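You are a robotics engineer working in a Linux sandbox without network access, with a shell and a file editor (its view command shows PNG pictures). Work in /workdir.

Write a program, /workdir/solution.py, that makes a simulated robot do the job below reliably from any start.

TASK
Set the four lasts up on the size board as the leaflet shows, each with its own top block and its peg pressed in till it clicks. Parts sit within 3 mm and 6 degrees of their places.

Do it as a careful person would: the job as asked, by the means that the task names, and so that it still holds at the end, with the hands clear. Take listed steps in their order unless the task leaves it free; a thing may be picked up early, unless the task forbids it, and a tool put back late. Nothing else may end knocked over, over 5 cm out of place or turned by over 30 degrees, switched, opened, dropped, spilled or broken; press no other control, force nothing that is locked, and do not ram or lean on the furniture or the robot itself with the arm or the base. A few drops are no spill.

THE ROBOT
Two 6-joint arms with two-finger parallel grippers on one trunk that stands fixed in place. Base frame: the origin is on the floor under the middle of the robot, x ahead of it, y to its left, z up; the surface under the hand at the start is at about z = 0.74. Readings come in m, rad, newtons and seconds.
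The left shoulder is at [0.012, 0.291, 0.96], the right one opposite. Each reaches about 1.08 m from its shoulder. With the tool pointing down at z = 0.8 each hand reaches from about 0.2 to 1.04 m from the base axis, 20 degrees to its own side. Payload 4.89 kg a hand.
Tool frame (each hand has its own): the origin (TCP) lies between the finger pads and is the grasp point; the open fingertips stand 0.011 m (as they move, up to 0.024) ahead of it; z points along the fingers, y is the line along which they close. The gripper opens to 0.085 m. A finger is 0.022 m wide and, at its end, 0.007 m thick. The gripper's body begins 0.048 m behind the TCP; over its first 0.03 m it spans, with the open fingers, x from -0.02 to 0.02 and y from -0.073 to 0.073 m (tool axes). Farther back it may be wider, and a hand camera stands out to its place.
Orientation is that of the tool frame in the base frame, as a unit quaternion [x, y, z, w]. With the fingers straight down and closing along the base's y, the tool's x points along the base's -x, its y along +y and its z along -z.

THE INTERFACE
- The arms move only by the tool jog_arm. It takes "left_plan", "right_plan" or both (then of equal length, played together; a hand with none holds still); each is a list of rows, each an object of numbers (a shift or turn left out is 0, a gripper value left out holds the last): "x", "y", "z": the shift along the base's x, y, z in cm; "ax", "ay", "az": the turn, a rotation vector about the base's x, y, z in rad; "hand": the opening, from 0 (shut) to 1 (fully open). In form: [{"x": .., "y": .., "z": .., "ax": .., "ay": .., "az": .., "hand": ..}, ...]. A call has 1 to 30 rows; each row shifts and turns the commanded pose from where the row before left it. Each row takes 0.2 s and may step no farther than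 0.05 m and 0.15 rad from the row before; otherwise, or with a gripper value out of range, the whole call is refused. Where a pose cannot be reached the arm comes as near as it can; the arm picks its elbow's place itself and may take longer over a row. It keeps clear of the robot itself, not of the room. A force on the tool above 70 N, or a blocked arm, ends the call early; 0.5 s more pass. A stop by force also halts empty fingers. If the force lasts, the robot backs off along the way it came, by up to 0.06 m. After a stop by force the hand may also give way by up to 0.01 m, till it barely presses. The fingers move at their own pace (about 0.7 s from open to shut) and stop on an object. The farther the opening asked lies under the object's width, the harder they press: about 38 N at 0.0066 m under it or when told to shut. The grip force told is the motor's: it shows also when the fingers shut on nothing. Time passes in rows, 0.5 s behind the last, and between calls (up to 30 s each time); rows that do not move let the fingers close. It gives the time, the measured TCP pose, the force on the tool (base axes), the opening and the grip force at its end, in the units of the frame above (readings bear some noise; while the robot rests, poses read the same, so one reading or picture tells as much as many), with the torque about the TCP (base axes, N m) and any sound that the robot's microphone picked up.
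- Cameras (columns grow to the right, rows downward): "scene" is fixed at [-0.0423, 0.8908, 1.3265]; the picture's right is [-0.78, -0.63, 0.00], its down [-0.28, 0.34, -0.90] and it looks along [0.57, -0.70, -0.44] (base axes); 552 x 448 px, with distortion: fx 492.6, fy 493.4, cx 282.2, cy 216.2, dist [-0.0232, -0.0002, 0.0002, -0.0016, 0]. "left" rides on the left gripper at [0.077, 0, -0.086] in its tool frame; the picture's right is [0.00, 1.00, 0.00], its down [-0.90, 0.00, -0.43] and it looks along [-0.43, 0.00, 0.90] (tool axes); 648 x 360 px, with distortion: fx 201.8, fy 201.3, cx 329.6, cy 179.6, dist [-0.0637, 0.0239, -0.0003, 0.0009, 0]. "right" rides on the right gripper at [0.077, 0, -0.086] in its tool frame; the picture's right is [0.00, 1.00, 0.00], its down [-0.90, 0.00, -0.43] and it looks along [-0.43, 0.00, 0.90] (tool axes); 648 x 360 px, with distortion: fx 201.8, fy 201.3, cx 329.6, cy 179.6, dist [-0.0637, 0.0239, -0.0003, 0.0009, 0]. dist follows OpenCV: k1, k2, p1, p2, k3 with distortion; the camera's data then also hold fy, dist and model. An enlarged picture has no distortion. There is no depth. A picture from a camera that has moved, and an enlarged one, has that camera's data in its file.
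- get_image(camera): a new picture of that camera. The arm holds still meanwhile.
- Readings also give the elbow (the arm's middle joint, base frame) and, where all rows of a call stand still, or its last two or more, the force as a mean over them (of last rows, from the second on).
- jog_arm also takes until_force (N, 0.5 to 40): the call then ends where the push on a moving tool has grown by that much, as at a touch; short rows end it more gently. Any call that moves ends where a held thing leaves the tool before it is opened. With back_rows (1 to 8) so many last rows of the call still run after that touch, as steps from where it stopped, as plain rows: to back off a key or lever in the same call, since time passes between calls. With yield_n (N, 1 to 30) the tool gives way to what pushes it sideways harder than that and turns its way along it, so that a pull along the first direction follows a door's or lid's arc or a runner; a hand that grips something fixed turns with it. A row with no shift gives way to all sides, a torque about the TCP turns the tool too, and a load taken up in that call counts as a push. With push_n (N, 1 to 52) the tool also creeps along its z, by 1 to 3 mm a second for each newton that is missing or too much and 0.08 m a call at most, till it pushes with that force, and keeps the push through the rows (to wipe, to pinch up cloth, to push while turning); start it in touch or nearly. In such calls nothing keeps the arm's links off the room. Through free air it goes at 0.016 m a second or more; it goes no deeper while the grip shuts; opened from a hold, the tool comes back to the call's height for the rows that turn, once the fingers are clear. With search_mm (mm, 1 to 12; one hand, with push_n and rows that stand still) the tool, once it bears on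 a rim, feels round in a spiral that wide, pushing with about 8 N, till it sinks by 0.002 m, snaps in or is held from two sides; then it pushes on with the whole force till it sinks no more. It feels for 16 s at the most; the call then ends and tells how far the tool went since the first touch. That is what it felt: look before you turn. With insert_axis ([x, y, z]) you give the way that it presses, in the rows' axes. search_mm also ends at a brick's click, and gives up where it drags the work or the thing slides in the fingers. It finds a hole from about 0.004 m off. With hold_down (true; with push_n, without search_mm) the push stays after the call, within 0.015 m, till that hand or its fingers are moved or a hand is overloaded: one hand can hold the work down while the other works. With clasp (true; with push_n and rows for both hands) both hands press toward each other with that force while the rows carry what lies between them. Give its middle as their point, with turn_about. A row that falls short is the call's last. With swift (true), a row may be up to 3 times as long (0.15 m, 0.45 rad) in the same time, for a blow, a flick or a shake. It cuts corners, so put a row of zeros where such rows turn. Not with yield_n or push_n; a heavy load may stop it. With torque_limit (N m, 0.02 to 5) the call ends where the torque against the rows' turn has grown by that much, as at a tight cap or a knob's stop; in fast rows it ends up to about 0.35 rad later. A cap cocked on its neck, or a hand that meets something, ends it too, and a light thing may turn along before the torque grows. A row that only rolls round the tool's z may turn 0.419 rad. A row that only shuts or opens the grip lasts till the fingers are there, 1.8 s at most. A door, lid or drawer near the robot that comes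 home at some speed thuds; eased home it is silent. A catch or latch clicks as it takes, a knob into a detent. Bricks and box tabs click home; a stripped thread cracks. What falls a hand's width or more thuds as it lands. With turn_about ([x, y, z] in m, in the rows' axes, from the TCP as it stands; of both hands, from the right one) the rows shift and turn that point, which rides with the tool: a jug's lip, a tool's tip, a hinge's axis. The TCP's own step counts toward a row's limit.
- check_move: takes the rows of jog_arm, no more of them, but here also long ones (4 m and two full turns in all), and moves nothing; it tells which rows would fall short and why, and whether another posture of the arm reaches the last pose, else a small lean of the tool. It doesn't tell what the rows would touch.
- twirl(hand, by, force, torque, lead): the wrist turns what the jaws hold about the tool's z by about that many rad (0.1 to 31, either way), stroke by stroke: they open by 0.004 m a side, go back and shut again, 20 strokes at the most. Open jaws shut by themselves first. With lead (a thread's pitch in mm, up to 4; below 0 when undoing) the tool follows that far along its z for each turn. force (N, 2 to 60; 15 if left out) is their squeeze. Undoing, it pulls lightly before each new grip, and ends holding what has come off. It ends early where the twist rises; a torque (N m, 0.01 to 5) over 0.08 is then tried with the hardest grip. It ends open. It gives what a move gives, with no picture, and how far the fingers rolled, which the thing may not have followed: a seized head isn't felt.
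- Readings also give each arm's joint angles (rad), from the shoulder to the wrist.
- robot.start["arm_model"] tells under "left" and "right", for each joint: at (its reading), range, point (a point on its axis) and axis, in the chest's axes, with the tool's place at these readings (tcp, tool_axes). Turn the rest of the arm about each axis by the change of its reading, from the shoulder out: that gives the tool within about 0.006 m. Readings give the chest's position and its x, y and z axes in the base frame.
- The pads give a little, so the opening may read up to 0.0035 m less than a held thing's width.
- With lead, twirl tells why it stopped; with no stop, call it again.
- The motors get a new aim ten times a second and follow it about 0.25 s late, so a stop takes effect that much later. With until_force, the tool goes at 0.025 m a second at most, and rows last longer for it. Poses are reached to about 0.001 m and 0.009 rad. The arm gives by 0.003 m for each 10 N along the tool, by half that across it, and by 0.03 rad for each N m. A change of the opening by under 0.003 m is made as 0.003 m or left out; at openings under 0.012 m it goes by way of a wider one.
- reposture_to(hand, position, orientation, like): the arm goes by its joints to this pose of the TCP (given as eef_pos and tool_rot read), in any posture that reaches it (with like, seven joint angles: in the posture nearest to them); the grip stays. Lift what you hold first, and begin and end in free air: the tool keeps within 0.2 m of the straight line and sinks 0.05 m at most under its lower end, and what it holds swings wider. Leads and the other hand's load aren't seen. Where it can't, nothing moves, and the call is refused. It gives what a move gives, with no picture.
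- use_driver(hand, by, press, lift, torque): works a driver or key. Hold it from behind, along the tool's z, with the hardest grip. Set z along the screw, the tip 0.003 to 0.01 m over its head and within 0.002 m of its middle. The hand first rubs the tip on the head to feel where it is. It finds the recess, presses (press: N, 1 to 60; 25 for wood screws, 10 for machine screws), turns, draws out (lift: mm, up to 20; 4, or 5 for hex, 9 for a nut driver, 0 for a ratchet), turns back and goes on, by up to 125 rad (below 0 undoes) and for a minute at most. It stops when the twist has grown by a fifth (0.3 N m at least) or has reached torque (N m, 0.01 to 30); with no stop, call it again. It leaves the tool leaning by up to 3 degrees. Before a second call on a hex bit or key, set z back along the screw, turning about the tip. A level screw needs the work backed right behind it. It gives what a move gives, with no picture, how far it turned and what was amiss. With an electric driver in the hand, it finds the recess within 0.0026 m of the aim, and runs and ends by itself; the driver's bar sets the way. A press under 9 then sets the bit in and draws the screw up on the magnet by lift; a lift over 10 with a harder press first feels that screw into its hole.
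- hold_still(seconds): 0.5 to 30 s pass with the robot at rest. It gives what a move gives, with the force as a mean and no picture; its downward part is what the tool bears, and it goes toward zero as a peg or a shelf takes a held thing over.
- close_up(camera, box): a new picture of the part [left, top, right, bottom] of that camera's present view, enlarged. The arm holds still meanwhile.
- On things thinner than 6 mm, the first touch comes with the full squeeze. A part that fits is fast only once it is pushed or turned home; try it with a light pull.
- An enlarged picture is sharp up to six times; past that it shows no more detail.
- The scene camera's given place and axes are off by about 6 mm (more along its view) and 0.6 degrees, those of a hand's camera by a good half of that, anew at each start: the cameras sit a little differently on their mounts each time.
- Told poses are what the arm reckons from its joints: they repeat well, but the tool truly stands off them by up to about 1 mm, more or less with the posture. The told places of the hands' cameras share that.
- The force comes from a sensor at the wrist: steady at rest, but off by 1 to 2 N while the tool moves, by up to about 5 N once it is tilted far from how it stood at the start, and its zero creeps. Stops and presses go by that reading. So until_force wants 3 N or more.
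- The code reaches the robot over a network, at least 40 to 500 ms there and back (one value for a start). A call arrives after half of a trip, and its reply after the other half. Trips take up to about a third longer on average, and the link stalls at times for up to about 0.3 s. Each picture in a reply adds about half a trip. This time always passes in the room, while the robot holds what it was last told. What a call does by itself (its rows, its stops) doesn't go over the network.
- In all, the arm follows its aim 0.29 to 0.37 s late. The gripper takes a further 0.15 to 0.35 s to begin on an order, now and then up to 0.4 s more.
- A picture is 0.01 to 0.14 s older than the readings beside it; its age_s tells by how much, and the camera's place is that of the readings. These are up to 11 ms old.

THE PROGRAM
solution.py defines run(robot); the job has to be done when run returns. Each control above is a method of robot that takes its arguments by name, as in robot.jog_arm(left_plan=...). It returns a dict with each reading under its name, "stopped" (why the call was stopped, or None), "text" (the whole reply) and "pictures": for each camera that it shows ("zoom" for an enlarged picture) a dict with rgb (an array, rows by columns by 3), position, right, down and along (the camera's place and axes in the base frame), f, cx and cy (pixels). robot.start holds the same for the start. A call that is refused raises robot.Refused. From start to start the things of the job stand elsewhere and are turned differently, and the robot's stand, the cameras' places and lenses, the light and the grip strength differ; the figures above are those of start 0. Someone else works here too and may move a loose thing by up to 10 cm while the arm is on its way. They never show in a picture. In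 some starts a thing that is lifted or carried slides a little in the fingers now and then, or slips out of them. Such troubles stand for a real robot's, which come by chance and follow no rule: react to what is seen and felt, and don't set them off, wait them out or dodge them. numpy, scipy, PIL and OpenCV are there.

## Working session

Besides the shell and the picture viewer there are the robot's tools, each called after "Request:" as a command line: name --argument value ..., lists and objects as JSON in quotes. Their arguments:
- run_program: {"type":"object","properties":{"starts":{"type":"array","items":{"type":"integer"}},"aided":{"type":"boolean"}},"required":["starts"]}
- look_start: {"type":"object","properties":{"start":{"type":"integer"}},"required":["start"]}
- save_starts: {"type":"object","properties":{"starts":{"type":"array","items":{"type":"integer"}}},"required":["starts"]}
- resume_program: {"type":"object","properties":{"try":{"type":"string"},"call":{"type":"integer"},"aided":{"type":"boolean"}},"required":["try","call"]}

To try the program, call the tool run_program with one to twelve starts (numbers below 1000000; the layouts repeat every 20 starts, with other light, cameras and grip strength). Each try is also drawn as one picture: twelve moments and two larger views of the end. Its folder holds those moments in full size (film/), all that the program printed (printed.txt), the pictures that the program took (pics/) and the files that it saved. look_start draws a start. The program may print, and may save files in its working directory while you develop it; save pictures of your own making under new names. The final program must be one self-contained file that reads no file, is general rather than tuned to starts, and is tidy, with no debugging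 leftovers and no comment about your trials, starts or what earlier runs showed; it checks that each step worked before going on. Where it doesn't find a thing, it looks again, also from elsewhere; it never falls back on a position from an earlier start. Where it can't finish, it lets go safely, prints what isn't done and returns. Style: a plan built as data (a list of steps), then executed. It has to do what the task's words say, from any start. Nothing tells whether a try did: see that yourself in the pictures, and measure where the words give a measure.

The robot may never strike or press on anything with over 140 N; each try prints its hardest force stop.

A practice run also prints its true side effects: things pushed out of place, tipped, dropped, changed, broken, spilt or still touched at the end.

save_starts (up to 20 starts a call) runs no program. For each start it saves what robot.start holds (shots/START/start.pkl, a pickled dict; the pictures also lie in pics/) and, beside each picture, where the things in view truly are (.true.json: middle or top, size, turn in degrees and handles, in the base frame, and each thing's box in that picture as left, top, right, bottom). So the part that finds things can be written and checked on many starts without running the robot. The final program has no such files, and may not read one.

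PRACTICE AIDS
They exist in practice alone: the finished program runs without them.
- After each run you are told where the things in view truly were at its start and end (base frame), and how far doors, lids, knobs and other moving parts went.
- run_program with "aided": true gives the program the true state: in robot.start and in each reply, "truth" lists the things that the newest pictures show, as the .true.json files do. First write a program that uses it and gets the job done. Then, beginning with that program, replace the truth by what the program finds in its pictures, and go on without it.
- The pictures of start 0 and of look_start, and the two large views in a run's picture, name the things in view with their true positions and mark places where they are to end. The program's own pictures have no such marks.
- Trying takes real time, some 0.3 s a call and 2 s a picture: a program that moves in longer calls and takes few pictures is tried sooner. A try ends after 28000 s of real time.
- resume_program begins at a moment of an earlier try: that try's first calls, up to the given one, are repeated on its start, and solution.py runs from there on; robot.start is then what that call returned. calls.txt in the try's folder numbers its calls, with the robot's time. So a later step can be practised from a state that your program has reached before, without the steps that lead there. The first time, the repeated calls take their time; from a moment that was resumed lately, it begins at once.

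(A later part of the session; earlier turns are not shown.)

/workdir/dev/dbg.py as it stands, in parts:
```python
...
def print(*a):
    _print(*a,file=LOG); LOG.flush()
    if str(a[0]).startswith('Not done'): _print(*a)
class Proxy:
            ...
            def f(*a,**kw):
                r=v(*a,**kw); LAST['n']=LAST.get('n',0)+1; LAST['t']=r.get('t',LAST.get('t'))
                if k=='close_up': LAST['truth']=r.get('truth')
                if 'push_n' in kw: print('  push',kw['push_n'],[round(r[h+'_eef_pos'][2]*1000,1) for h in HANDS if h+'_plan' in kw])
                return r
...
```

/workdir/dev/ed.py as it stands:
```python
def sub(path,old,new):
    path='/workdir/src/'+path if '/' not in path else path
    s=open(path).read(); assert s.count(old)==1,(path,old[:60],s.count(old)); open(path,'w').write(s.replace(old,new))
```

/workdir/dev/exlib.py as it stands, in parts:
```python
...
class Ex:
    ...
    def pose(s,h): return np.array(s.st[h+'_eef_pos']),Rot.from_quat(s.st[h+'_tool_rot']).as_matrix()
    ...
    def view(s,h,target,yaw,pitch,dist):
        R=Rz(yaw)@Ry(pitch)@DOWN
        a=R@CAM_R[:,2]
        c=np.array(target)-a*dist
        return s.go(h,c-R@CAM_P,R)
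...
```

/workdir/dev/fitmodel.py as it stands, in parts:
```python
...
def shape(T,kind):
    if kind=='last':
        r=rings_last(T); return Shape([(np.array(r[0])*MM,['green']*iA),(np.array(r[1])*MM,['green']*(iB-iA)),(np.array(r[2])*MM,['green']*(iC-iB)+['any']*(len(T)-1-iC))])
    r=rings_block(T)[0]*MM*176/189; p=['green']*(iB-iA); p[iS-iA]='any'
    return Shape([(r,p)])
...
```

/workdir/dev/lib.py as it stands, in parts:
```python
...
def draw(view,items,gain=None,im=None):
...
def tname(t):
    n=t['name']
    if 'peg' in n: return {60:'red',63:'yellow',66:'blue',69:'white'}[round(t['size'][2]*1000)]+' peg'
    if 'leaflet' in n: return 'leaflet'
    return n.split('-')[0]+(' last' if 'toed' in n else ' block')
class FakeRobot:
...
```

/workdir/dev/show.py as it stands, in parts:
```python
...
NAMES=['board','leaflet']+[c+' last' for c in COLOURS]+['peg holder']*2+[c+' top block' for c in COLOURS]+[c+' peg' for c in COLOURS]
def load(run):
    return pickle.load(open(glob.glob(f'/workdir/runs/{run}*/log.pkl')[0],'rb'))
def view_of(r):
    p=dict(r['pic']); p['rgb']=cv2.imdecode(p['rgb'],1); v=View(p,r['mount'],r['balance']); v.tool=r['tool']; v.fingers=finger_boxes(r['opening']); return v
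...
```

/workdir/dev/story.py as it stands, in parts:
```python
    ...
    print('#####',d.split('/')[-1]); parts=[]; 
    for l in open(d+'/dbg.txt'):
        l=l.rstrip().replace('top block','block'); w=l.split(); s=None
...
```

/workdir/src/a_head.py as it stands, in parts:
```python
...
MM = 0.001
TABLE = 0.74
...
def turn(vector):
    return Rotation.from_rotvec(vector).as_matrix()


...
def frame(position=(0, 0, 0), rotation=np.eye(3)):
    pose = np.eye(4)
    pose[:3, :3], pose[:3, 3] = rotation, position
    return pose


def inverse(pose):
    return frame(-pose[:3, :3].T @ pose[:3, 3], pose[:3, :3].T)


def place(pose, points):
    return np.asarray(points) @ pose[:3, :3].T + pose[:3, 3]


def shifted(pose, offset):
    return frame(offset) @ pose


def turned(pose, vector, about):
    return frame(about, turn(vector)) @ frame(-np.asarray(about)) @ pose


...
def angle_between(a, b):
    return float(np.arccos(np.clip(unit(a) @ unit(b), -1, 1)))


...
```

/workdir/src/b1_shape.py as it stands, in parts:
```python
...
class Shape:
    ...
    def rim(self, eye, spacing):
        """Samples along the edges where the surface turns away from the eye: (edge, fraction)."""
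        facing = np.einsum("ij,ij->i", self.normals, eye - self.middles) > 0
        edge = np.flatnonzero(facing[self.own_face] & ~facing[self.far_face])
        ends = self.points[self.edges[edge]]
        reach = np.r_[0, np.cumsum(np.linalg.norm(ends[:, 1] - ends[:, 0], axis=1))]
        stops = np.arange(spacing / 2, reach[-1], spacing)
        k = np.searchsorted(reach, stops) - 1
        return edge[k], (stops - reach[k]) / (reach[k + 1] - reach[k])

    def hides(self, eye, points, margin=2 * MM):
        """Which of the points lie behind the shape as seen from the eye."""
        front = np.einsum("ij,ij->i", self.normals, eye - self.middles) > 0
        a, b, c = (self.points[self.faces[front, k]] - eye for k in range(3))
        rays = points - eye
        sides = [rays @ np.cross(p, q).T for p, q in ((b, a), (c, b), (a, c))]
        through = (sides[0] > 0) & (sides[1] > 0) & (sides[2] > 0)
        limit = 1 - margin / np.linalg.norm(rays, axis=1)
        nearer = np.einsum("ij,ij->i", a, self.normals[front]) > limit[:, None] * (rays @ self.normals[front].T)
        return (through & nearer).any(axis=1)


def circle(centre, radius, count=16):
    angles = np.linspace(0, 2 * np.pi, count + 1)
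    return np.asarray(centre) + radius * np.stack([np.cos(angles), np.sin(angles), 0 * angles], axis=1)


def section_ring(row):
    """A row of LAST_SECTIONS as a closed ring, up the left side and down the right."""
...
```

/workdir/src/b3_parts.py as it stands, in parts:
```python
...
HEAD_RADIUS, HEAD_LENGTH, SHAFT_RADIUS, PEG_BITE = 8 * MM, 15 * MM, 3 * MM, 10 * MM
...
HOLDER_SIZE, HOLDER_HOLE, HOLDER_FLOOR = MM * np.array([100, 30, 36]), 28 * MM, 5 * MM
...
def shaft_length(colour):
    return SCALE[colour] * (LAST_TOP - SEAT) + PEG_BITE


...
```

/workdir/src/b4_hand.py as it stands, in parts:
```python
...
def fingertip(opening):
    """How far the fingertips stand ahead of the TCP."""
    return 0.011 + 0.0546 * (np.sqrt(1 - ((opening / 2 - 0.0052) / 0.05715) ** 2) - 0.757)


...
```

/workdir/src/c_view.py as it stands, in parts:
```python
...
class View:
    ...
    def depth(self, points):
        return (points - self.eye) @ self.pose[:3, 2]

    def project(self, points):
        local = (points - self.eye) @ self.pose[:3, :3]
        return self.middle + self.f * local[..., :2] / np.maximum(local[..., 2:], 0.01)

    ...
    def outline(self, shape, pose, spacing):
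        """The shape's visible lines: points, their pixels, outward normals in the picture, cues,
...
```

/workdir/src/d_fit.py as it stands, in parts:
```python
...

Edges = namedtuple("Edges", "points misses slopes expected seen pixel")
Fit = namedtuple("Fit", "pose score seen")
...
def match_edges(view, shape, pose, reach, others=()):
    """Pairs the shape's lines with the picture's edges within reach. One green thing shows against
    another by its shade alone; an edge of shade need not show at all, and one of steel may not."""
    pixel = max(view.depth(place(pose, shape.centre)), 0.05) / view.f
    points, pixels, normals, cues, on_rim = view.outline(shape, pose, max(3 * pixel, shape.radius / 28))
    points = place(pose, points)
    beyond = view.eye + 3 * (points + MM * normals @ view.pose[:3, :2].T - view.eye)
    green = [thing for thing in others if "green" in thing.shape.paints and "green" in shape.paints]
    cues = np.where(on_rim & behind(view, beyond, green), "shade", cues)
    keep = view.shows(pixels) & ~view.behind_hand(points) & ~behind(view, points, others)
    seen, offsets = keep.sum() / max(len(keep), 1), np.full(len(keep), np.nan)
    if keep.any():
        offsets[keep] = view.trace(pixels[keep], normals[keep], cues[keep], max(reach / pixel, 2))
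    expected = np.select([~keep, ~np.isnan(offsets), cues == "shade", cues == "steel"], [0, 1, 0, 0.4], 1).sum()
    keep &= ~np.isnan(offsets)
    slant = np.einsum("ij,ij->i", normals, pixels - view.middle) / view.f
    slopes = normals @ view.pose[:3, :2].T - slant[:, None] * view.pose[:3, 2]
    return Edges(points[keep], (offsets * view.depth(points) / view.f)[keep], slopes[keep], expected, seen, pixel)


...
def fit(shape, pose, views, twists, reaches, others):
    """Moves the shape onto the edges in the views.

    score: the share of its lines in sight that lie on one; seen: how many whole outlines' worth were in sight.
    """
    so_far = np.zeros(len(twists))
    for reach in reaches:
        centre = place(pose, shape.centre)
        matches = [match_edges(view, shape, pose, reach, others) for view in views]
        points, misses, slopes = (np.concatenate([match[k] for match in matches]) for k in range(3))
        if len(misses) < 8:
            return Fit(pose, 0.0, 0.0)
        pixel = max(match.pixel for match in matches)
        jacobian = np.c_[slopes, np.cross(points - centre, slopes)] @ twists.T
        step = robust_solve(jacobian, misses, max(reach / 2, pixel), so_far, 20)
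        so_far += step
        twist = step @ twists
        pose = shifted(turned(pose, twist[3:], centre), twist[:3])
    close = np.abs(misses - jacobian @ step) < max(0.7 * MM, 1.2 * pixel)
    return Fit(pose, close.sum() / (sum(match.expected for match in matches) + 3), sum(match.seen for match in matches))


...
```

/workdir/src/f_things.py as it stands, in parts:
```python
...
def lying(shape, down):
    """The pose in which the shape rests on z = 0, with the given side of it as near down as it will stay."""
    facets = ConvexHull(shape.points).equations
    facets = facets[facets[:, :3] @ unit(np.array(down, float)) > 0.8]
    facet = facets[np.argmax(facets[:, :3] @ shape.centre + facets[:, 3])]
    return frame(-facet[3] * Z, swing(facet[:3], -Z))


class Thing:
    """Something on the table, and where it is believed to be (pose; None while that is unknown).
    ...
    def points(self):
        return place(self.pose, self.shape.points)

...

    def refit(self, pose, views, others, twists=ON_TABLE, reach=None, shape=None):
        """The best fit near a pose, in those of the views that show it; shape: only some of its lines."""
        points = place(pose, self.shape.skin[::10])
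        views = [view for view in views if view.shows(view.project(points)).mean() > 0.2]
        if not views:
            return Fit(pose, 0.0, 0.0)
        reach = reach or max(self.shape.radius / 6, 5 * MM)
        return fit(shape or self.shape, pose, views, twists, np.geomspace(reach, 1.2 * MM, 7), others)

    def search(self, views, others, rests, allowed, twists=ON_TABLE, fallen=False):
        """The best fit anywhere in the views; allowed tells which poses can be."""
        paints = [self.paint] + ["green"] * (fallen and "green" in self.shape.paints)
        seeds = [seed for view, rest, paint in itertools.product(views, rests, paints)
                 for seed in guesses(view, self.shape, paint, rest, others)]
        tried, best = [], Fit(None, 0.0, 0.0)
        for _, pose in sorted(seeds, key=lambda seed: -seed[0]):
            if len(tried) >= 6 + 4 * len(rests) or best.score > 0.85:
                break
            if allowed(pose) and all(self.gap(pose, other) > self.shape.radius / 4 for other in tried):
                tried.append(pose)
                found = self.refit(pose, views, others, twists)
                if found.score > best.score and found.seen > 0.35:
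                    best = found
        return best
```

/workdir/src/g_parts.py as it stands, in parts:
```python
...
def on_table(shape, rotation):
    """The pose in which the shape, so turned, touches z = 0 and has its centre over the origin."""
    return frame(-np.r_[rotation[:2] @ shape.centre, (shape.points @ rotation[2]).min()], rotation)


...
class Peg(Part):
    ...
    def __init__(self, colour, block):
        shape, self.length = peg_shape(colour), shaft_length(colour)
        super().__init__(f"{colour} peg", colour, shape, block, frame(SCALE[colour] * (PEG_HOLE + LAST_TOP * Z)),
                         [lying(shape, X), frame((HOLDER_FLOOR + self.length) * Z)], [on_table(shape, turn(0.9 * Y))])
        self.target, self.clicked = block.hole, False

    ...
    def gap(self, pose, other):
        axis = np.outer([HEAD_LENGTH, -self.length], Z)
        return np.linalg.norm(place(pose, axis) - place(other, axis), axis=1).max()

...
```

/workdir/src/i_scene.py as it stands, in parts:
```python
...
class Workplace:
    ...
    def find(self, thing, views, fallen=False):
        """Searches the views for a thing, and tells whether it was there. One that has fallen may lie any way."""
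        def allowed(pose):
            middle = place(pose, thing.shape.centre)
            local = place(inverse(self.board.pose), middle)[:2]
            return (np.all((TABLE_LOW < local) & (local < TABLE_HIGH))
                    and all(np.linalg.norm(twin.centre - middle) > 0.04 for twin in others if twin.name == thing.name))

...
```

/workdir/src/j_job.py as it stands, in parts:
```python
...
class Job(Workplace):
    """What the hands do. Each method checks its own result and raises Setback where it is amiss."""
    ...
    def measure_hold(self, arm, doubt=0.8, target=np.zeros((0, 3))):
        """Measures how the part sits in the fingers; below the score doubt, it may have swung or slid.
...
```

View /workdir/pics/a.png

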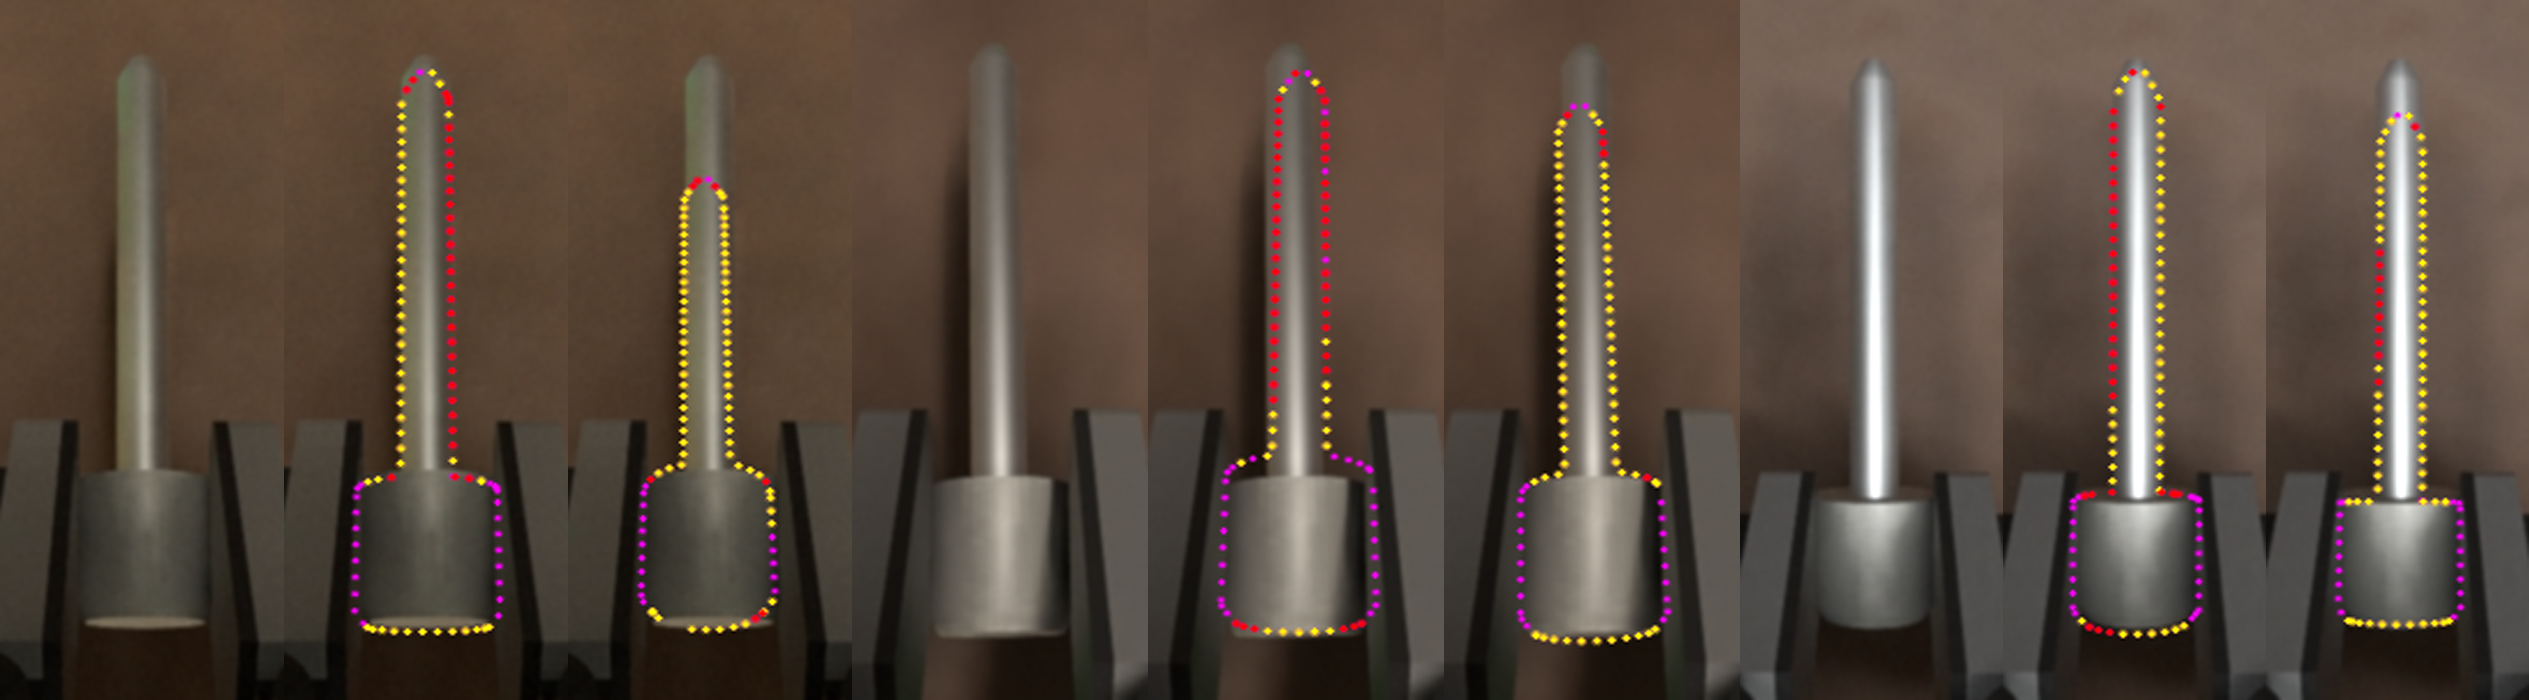

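```bash
cd /workdir && cat > dev/holdtest.py <<'EOF'
import sys; sys.path.insert(0,'/workdir/dev')
from show import *
import os
CACHE='/tmp/holds.pkl'
if not os.path.exists(CACHE):
    C=[]
    for d in sorted(glob.glob('/workdir/runs/01[7-9]*')+glob.glob('/workdir/runs/02[1-9]*')):
        if not os.path.exists(d+'/log.pkl'): continue
        L=pickle.load(open(d+'/log.pkl','rb')); prev=None
        for k,r in enumerate(L):
            h=[f for f in r['fits'] if f[0]=='hold']
            if h and 'peg' in h[0][1] and r['truth']:
                tr=[t for t in r['truth'] if 'peg' in t['name'] and tname(t)==h[0][1]]
                if tr: C.append((d[-11:],k,r,h[0],tr[0],len(r['fits'])==1))
    pickle.dump(C,open(CACHE,'wb'))
C=pickle.load(open(CACHE,'rb'))
job=Job(FakeRobot(0)); things=[job.board,job.leaflet]+job.loose
def one(c):
    run,k,r,h,tr,first=c; v=view_of(r); arm=job.arms[0]
    for t,p in zip(things,r['poses']): t.pose=p
    part=[t for t in things if t.name==h[1]][0]; arm.load=part; arm.pose=r['tool']; arm.opening=r['opening']; arm.hold=inverse(arm.pose)@h[2]; arm.picture=lambda pts:v
    _,shown=job.measure_hold(arm); mid=(HEAD_LENGTH-part.length)/2*Z
    e=lambda p:place(p,mid)-tr['centre']
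    return e(h[2])*1000,e(h[3])*1000,e(part.pose)*1000,shown
if __name__=='__main__':
    from multiprocessing import Pool
    t=time.time()
    with Pool(2) as P: R=P.map(one,C,8)
    E=np.array([[np.linalg.norm(x) for x in r[:3]] for r in R]); print(len(C),'cases %.0fs'%(time.time()-t),'median',np.median(E,0),'>3mm',(E>3).sum(0),'>5mm',(E>5).sum(0),'unseen',sum(not r[3] for r in R))
    for c,r,e in zip(C,R,E):
        if e[2]>3.5: print(c[0],c[1],c[3][1],'first' if c[5] else '',e.round(1),r[2].round(1))
EOF
timeout 560 python3 dev/holdtest.py
```

```text
283 cases 11s median [1.178  1.1419 1.1419] >3mm [18 24 24] >5mm [16 20 20] unseen 1
018_start50 62 white peg first [0.8 7.4 7.4] [-4.9  4.5 -3.3]
018_start50 63 white peg  [6.7 5.9 5.9] [ 4.5  1.3 -3.6]
018_start50 64 white peg  [5.9 5.1 5.1] [ 4.4  0.9 -2.4]
021_start66 99 white peg first [ 2. 11. 11.] [  3.5   2.1 -10.3]
021_start66 100 white peg  [9.3 8.8 8.8] [ 8.8 -0.1  1.1]
021_start66 101 white peg  [8.8 8.3 8.3] [8.3 0.3 0.4]
021_start66 102 white peg  [8.3 8.1 8.1] [8.  0.2 0.3]
021_start66 103 white peg  [7.9 7.7 7.7] [ 7.5 -0.3  1.3]
021_start66 104 white peg  [9.2 9.1 9.1] [9.1 0.1 0.1]
021_start66 105 white peg  [8.4 8.1 8.1] [8.  0.6 0.9]
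021_start68 98 red peg first [ 1.  10.2 10.2] [ -0.5   0.1 -10.2]
021_start69 114 yellow peg first [37.2 32.9 32.9] [ 15.1  22.1 -19.1]
021_start69 115 yellow peg first [33.3 33.3 33.3] [-10.6 -21.9 -22.7]
021_start72 108 white peg first [ 2.6 23.3 23.3] [ -0.8   1.9 -23.2]
021_start72 109 white peg  [21.8 13.1 13.1] [ 9.8 -6.9 -5.3]
021_start72 117 white peg first [19.  18.9 18.9] [  6.9  -0.8 -17.6]
021_start72 118 white peg  [18.2 17.9 17.9] [15.8  4.5 -7.2]
021_start72 124 white peg first [2.  9.2 9.2] [ 0.   1.4 -9.1]
021_start72 125 white peg  [9.7 9.4 9.4] [-2.  -9.  -1.6]
021_start72 126 white peg  [9.7 9.3 9.3] [-1.8 -9.1 -0.6]
```

```bash
cd /workdir && cp -r src /tmp/src_a && cat > /tmp/e3.py <<'EOF'
import sys; sys.path.insert(0,'dev')
from ed import sub
sub('d_fit.py','"points misses slopes expected seen pixel"','"points misses slopes slack expected seen pixel"')
sub('d_fit.py','''    return Edges(points[keep], (offsets * view.depth(points) / view.f)[keep], slopes[keep], expected, seen, pixel)
''','''    misses, slack = offsets * view.depth(points) / view.f, np.where(cues == "steel", SL * MM, 0.7 * MM)
    return Edges(points[keep], misses[keep], slopes[keep], slack[keep], expected, seen, pixel)
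''')
sub('d_fit.py','''        points, misses, slopes = (np.concatenate([match[k] for match in matches]) for k in range(3))
''','''        points, misses, slopes, slack = (np.concatenate([match[k] for match in matches]) for k in range(4))
''')
sub('d_fit.py','< max(0.7 * MM, 1.2 * pixel)','< np.maximum(slack, 1.2 * pixel)')
sub('d_fit.py','Edges = namedtuple','import os; SL=float(os.environ.get("SL",1.5)); CAP=float(os.environ.get("CAP",9))\nEdges = namedtuple')
sub('b1_shape.py','np.cumsum(np.linalg.norm(ends[:, 1] - ends[:, 0], axis=1))]','np.cumsum(np.linalg.norm(ends[:, 1] - ends[:, 0], axis=1).clip(0, CAP if "steel" in self.paints else 9))]')
EOF
python3 /tmp/e3.py; for v in "1.5 9" "2.0 9" "0.7 0.02" "1.5 0.02"; do set -- $v; echo "SL $1 CAP $2"; SL=$1 CAP=$2 python3 dev/holdtest.py | grep -E "cases|first"; done
```

```text
SL 1.5 CAP 9
283 cases 6s median [1.178  1.1419 1.1241] >3mm [18 24 19] >5mm [16 20 16] unseen 0
021_start69 114 yellow peg first [37.2 32.9 30.8] [ 14.   20.7 -17.9]
021_start69 115 yellow peg first [33.3 33.3 33.5] [-11.1 -22.  -22.6]
021_start72 117 white peg first [19.  18.9 18.9] [  6.9  -0.8 -17.6]
SL 2.0 CAP 9
283 cases 6s median [1.178  1.1419 1.1241] >3mm [18 24 19] >5mm [16 20 16] unseen 0
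021_start69 114 yellow peg first [37.2 32.9 30.8] [ 14.   20.7 -17.9]
021_start69 115 yellow peg first [33.3 33.3 33.5] [-11.1 -22.  -22.6]
021_start72 117 white peg first [19.  18.9 18.9] [  6.9  -0.8 -17.6]
SL 0.7 CAP 0.02
283 cases 15s median [1.178  1.1419 1.1388] >3mm [18 24 24] >5mm [16 20 18] unseen 0
018_start58 79 red peg first [1.  3.3 4.3] [ 0.  -1.2 -4.1]
021_start66 99 white peg first [ 2.  11.   9.3] [ 2.9  2.  -8.6]
021_start68 98 red peg first [ 1.  10.2 12.7] [ -0.7   0.3 -12.7]
021_start69 114 yellow peg first [37.2 32.9 24.8] [10.4 21.4 -6.8]
021_start69 115 yellow peg first [33.3 33.3 33.4] [-11.1 -21.9 -22.6]
021_start72 117 white peg first [19.  18.9 18.9] [  6.9  -0.8 -17.6]
SL 1.5 CAP 0.02
283 cases 11s median [1.178  1.1419 1.1425] >3mm [18 24 21] >5mm [16 20 16] unseen 0
021_start69 114 yellow peg first [37.2 32.9 24.8] [10.4 21.4 -6.8]
021_start69 115 yellow peg first [33.3 33.3 33.4] [-11.1 -21.9 -22.6]
021_start72 117 white peg first [19.  18.9 18.9] [  6.9  -0.8 -17.6]
```

```bash
cd /workdir && cat > dev/holdtest2.py <<'EOF'
from holdtest import *
def two(ic):
    i,c=ic; run,k,r,h,tr,first=c; rng=np.random.default_rng(i); T=r['tool']; ax=T[:3,:3]; pads=place(T,(fingertip(0.016)-7*MM)*Z)
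    kind=i%3
    if kind==0: p=shifted(h[3],rng.uniform(3,7)*MM*Z)
    elif kind==1: p=turned(h[3],rng.choice([-1,1])*rng.uniform(0.08,0.3)*ax[:,1],pads)
    else: p=shifted(h[3],-rng.uniform(3,7)*MM*ax[:,2])
    e=one((run,k,r,(h[0],h[1],p,h[3]),tr,first)); return kind,np.linalg.norm(e[0]),np.linalg.norm(e[2])
mid=lambda c:(HEAD_LENGTH-shaft_length(c[3][1].split()[0]))/2*Z
G=[(i,c) for i,c in enumerate(C) if np.linalg.norm(place(c[3][3],mid(c))-c[4]['centre'])<0.002]
from multiprocessing import Pool
with Pool(2) as P: R=np.array(P.map(two,G,8))
for k in range(3):
    r=R[R[:,0]==k]; print(' kind',k,len(r),'before %.1f after %.1f'%tuple(np.median(r[:,1:],0)),'>3mm',(r[:,2]>3).sum(),'>5mm',(r[:,2]>5).sum(),end=';')
print()
EOF
cd dev; for v in "0.7 9" "1.5 9" "1.5 0.02" "1.5 0.012"; do set -- $v; echo "SL $1 CAP $2"; SL=$1 CAP=$2 python3 holdtest2.py; done
```

```text
SL 0.7 CAP 9
 kind 0 76 before 4.9 after 1.7 >3mm 14 >5mm 4; kind 1 85 before 5.0 after 4.0 >3mm 54 >5mm 28; kind 2 78 before 5.3 after 2.2 >3mm 26 >5mm 4;
SL 1.5 CAP 9
 kind 0 76 before 4.9 after 1.8 >3mm 20 >5mm 10; kind 1 85 before 5.0 after 4.4 >3mm 59 >5mm 31; kind 2 78 before 5.3 after 2.2 >3mm 26 >5mm 4;
SL 1.5 CAP 0.02
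 kind 0 76 before 4.9 after 1.7 >3mm 19 >5mm 5; kind 1 85 before 5.0 after 3.7 >3mm 52 >5mm 25; kind 2 78 before 5.3 after 1.7 >3mm 18 >5mm 3;
SL 1.5 CAP 0.012
 kind 0 76 before 4.9 after 1.8 >3mm 18 >5mm 5; kind 1 85 before 5.0 after 3.7 >3mm 51 >5mm 27; kind 2 78 before 5.3 after 1.7 >3mm 20 >5mm 8;
```

```bash
cd /workdir && cat > /tmp/e4.py <<'EOF'
import sys; sys.path.insert(0,'dev')
from ed import sub
sub('d_fit.py','import os; SL=float(os.environ.get("SL",1.5)); CAP=float(os.environ.get("CAP",9))\n','')
sub('d_fit.py','np.where(cues == "steel", SL * MM, 0.7 * MM)','np.where(cues == "steel", 1.5 * MM, 0.7 * MM)')
sub('b1_shape.py','.clip(0, CAP if "steel" in self.paints else 9)','')
EOF
python3 /tmp/e4.py; cat > dev/findtest.py <<'EOF'
import sys,re; sys.path.insert(0,'/workdir/dev')
from show import *
import os
CACHE='/tmp/finds.pkl'
if not os.path.exists(CACHE):
    C=[]
    for d in sorted(glob.glob('/workdir/runs/01[7-9]*')+glob.glob('/workdir/runs/02[1-9]*')):
        if not os.path.exists(d+'/log.pkl'): continue
        L=pickle.load(open(d+'/log.pkl','rb'))
        for l in open(d+'/dbg.txt'):
            m=re.match(r'\s*find (.*) (True|False) (\[[\d, ]*\])',l)
            if m and 'holder' not in m[1]:
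                ks=eval(m[3]); r=L[ks[-1]]
                if r['poses'][NAMES.index(m[1])] is not None or len(ks)>3: continue
                tr=[t for k in ks for t in L[k]['truth'] or [] if tname(t)==m[1].replace('top ','')]
                C.append((d[-11:],ks,[L[k] for k in ks],m[1],tr[-1] if tr else None))
    pickle.dump(C,open(CACHE,'wb'))
C=pickle.load(open(CACHE,'rb'))
job=Job(FakeRobot(0)); things=[job.board,job.leaflet]+job.loose
def setup(c):
    run,ks,R,name,tr=c
    for t,p,f in zip(things,R[-1]['poses'],R[-1]['fitted']): t.pose,t.fitted=p,f
    return [t for t in things if t.name==name][0],[view_of(r) for r in R]
def one(c):
    part,V=setup(c); tr=c[4]; t=time.time(); S=[]
    old=Thing.search
    def search(self,*a,**k): f=old(self,*a,**k); S.append(round(float(f.score),2)); return f
    Thing.search=search; ok=job.find(part,V,True); Thing.search=old
    if not ok or not tr: return ok,None,None,S,time.time()-t,None
    P=part.shape.points; e=np.linalg.norm(place(part.pose,(P.min(0)+P.max(0))/2)-tr['centre'])*1000
    return ok,e,np.degrees(angle_between(part.pose[:3,2],Z)),S,time.time()-t,part.pose
if __name__=='__main__':
    from multiprocessing import Pool
    t=time.time()
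    with Pool(2) as P: R=P.map(one,C,2)
    print(len(C),'cases %.0fs'%(time.time()-t),'longest %.0fs'%max(r[4] for r in R),'scores of good',np.percentile([max(r[3]) for r in R if r[1] is not None and r[1]<4],[0,5,20,50]))
    for i,(c,r) in enumerate(zip(C,R)):
        tr=c[4]
        if (not r[0] and tr) or (r[0] and (not tr or r[1]>4 or abs(r[2]-tr['tilt'])>10)):
            print(i,c[0],c[1][0],c[3],'found' if r[0] else 'MISSED',r[1] and 'err %.0f tilt %.0f'%r[1:3],r[3],tr and (tr['centre'],tr['tilt']))
EOF
cd dev; timeout 570 python3 findtest.py
```

```text
149 cases 123s longest 12s scores of good [0.71  0.78  0.85  0.905]
69 021_start63 88 blue peg found err 35 tilt 33 [0.7, 0.45, 0.89] ([0.461, 0.052, 0.756], 106)
76 021_start66 60 yellow top block MISSED None [0.34, 0.38, 0.49] ([0.271, 0.009, 0.752], 142)
82 021_start66 113 blue peg found err 10 tilt 84 [0.69, 0.64, 0.89] ([0.459, -0.358, 0.746], 84)
103 021_start69 108 yellow peg found err 5 tilt 94 [0.34, 0.58, 0.87] ([0.634, 0.106, 0.76], 84)
109 021_start70 60 blue top block found err 461 tilt 102 [0.39, 0.8] ([0.572, 0.03, 0.753], 142)
110 021_start70 63 blue top block found err 470 tilt 88 [0.0, 0.0, 0.52] ([0.572, 0.03, 0.753], 142)
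111 021_start70 66 blue top block found err 207 tilt 103 [0.0, 0.0, 0.81] ([0.572, 0.03, 0.753], 142)
121 021_start70 129 blue peg found None [0.3, 0.47, 0.85] None
122 021_start70 134 blue peg found None [0.33, 0.47, 0.88] None
123 021_start70 136 blue peg found None [0.38, 0.68, 0.86] None
124 021_start70 138 blue peg found None [0.35, 0.51, 0.64] None
125 021_start70 140 blue peg found None [0.36, 0.62, 0.66] None
126 021_start70 142 blue peg found None [0.47, 0.46, 0.64] None
127 021_start70 144 blue peg found None [0.34, 0.55, 0.73] None
128 021_start70 146 blue peg found None [0.35, 0.64, 0.83] None
129 021_start70 148 blue peg found None [0.36, 0.56, 0.78] None
133 021_start72 56 white top block found err 5 tilt 13 [0.32, 0.49, 0.72] ([0.6, -0.083, 0.813], 21)
140 021_start72 112 white peg found err 256 tilt 84 [0.74, 0.56, 0.78] ([0.548, -0.257, 0.746], 85)
141 021_start72 114 white peg found err 38 tilt 93 [0.74, 0.48, 0.89] ([0.548, -0.257, 0.746], 85)
```

```bash
cd /workdir/dev && cat > findshow.py <<'EOF'
from findtest import *
ims=[]
for i in map(int,sys.argv[1:]):
    c=C[i]; part,V=setup(c); F=[]
    old=Thing.search
    def search(self,*a,**k): f=old(self,*a,**k); F.append(f); return f
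    Thing.search=search; job.find(part,V,True); Thing.search=old
    row=[]
    for v in V[:2]:
        for f in (F[0],F[-1]):
            if f.pose is None: row.append(np.zeros((260,260,3),np.uint8)); continue
            ctr=v.project(place(f.pose,part.shape.centre)); half=int(max(part.shape.radius*1.6*v.f/v.depth(place(f.pose,part.shape.centre)),30))
            im=cv2.getRectSubPix(draw(v,[]),(2*half,2*half),tuple(map(float,np.clip(ctr,0,v.size)))); im=cv2.resize(im,(260,260),interpolation=cv2.INTER_CUBIC)
            for p in v.outline(part.shape,f.pose,2*MM)[1]: cv2.circle(im,tuple(np.int32((p-ctr+half)*130/half)),1,(255,0,255),-1)
            cv2.putText(im,'%d %.2f'%(i,f.score),(3,14),0,0.5,(255,255,255),1); row.append(im)
    ims.append(np.hstack(row))
if len(ims)%2: ims.append(0*ims[0])
cv2.imwrite('/workdir/pics/a.png',np.vstack([np.hstack(ims[k:k+2]) for k in range(0,len(ims),2)])[...,::-1])
EOF
python3 findshow.py 69 82 103 140 141 133
```

```text
(no output)
```

View /workdir/pics/a.png

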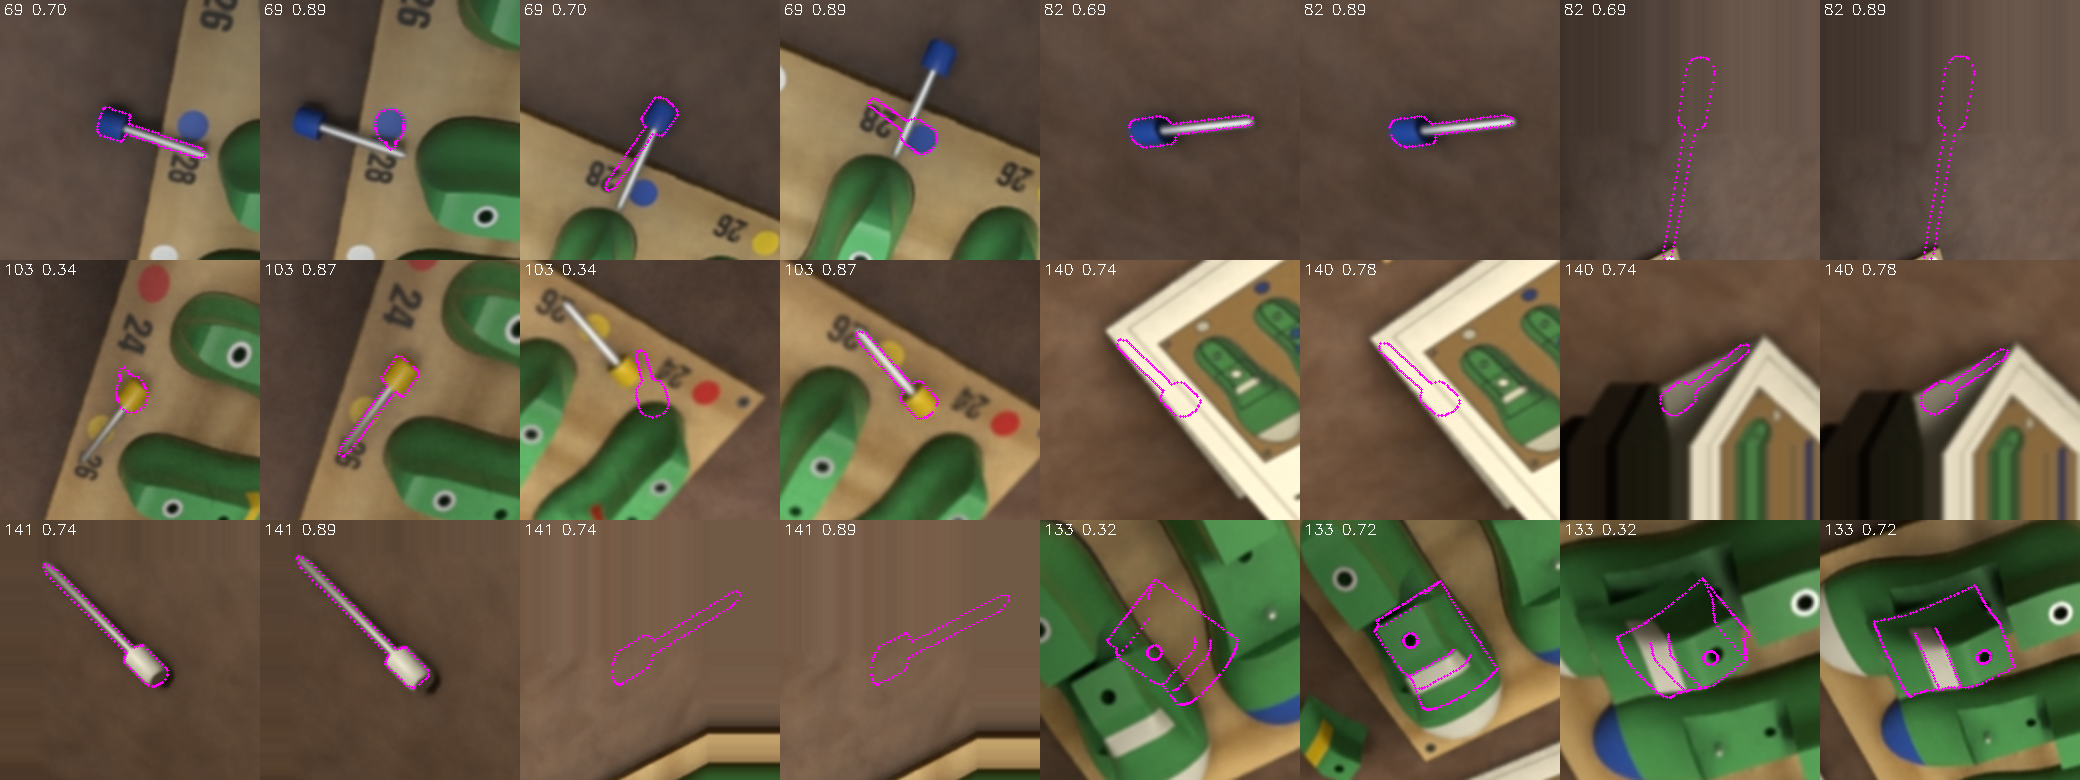

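```bash
cd /workdir && cat > /tmp/e5.py <<'EOF'
import sys; sys.path.insert(0,'dev')
from ed import sub
sub('b1_shape.py','''        return (through & nearer).any(axis=1)
''','''        return (through & nearer).any(axis=1)

    def encloses(self, points, depth):
        """Which of the points lie deeper than that inside the shape."""
        inside = np.linalg.norm(points - self.centre, axis=1) < self.radius
        for side in (Z, -Z, Y, -Y, X, -X):
            inside[inside] = self.hides(self.centre + side, points[inside], depth)
        return inside
''')
sub('f_things.py','''    def refit(self, pose, views''','''    def sunk(self, pose, others):
        """The share of its surface that would lie inside the table or one of the others."""
        points = place(pose, self.shape.skin[::4])
        return np.any([points[:, 2] < TABLE - 3 * MM] + [other.shape.encloses(place(inverse(other.pose), points), 4 * MM)
                                                         for other in others], axis=0).mean()

    def refit(self, pose, views''')
sub('f_things.py','''        """The best fit anywhere in the views; allowed tells which poses can be."""
''','''        """The best fit anywhere in the views; allowed tells which poses can be."""
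        solids = [other for other in others if "holder" not in other.name]
''')
sub('f_things.py','''            if allowed(pose) and all(self.gap(pose, other) > self.shape.radius / 4 for other in tried):
                tried.append(pose)
                found = self.refit(pose, views, others, twists)
                if found.score > best.score and found.seen > 0.35:
''','''            fresh = all(self.gap(pose, other) > self.shape.radius / 4 for other in tried)
            if fresh and allowed(pose) and self.sunk(pose, solids) < 0.3:
                tried.append(pose)
                found = self.refit(pose, views, others, twists)
                if found.score > best.score and found.seen > 0.35 and self.sunk(found.pose, solids) < 0.04:
''')
sub('g_parts.py','''[lying(shape, X), frame((HOLDER_FLOOR + self.length) * Z)], [on_table(shape, turn(0.9 * Y))])''',
'''[lying(shape, X), frame((HOLDER_FLOOR + self.length) * Z)],
                         [on_table(shape, turn(tilt * Y)) for tilt in (0.9, 2, np.pi)])''')
EOF
python3 /tmp/e5.py; cd dev; timeout 570 python3 findtest.py
```

```text
149 cases 181s longest 14s scores of good [0.69  0.767 0.85  0.905]
1 017_start46 87 red last found err 206 tilt 97 [0.0, 0.08, 0.52] ([0.625, 0.122, 0.781], 2)
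48 019_start63 21 white last MISSED None [0.24, 0.13, 0.27] ([0.613, 0.362, 0.767], 104)
64 021_start63 24 white last MISSED None [0.11, 0.0, 0.27] ([0.594, -0.042, 0.789], 2)
76 021_start66 60 yellow top block MISSED None [0.34, 0.38, 0.48] ([0.271, 0.009, 0.752], 142)
103 021_start69 108 yellow peg found err 5 tilt 94 [0.0, 0.39, 0.87] ([0.634, 0.106, 0.76], 84)
106 021_start70 22 white last MISSED None [0.03, 0.06, 0.29] ([0.744, -0.042, 0.789], 2)
109 021_start70 60 blue top block found err 419 tilt 102 [0.39, 0.35, 0.96] ([0.572, 0.03, 0.753], 142)
110 021_start70 63 blue top block MISSED None [0.0, 0.0, 0.49] ([0.572, 0.03, 0.753], 142)
111 021_start70 66 blue top block found err 246 tilt 143 [0.0, 0.0, 0.78] ([0.572, 0.03, 0.753], 142)
121 021_start70 129 blue peg found None [0.3, 0.33, 0.68] None
122 021_start70 134 blue peg found None [0.27, 0.38, 0.77] None
123 021_start70 136 blue peg found None [0.38, 0.0, 0.67] None
124 021_start70 138 blue peg found None [0.35, 0.44, 0.55] None
125 021_start70 140 blue peg found None [0.36, 0.47, 0.69] None
126 021_start70 142 blue peg found None [0.0, 0.34, 0.6] None
127 021_start70 144 blue peg found None [0.28, 0.37, 0.56] None
128 021_start70 146 blue peg found None [0.35, 0.39, 0.53] None
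129 021_start70 148 blue peg found None [0.36, 0.0, 0.66] None
133 021_start72 56 white top block found err 5 tilt 13 [0.08, 0.0, 0.72] ([0.6, -0.083, 0.813], 21)
141 021_start72 114 white peg found err 44 tilt 140 [0.74, 0.53, 0.81] ([0.548, -0.257, 0.746], 85)
145 021_start72 150 white last MISSED None [0.0, 0.0, 0.33] ([0.598, -0.092, 0.788], 0)
```

```bash
cd /workdir && cat > /tmp/e6.py <<'EOF'
import sys; sys.path.insert(0,'dev')
from ed import sub
sub('b1_shape.py','for side in (Z, -Z, Y, -Y, X, -X):','for side in (Z, Y, -Y, X, -X):')
sub('f_things.py','points), 4 * MM)','points), 6 * MM)')
EOF
python3 /tmp/e6.py; cd dev; python3 findshow.py 109 111 121 122 141 48
```

```text
(no output)
```

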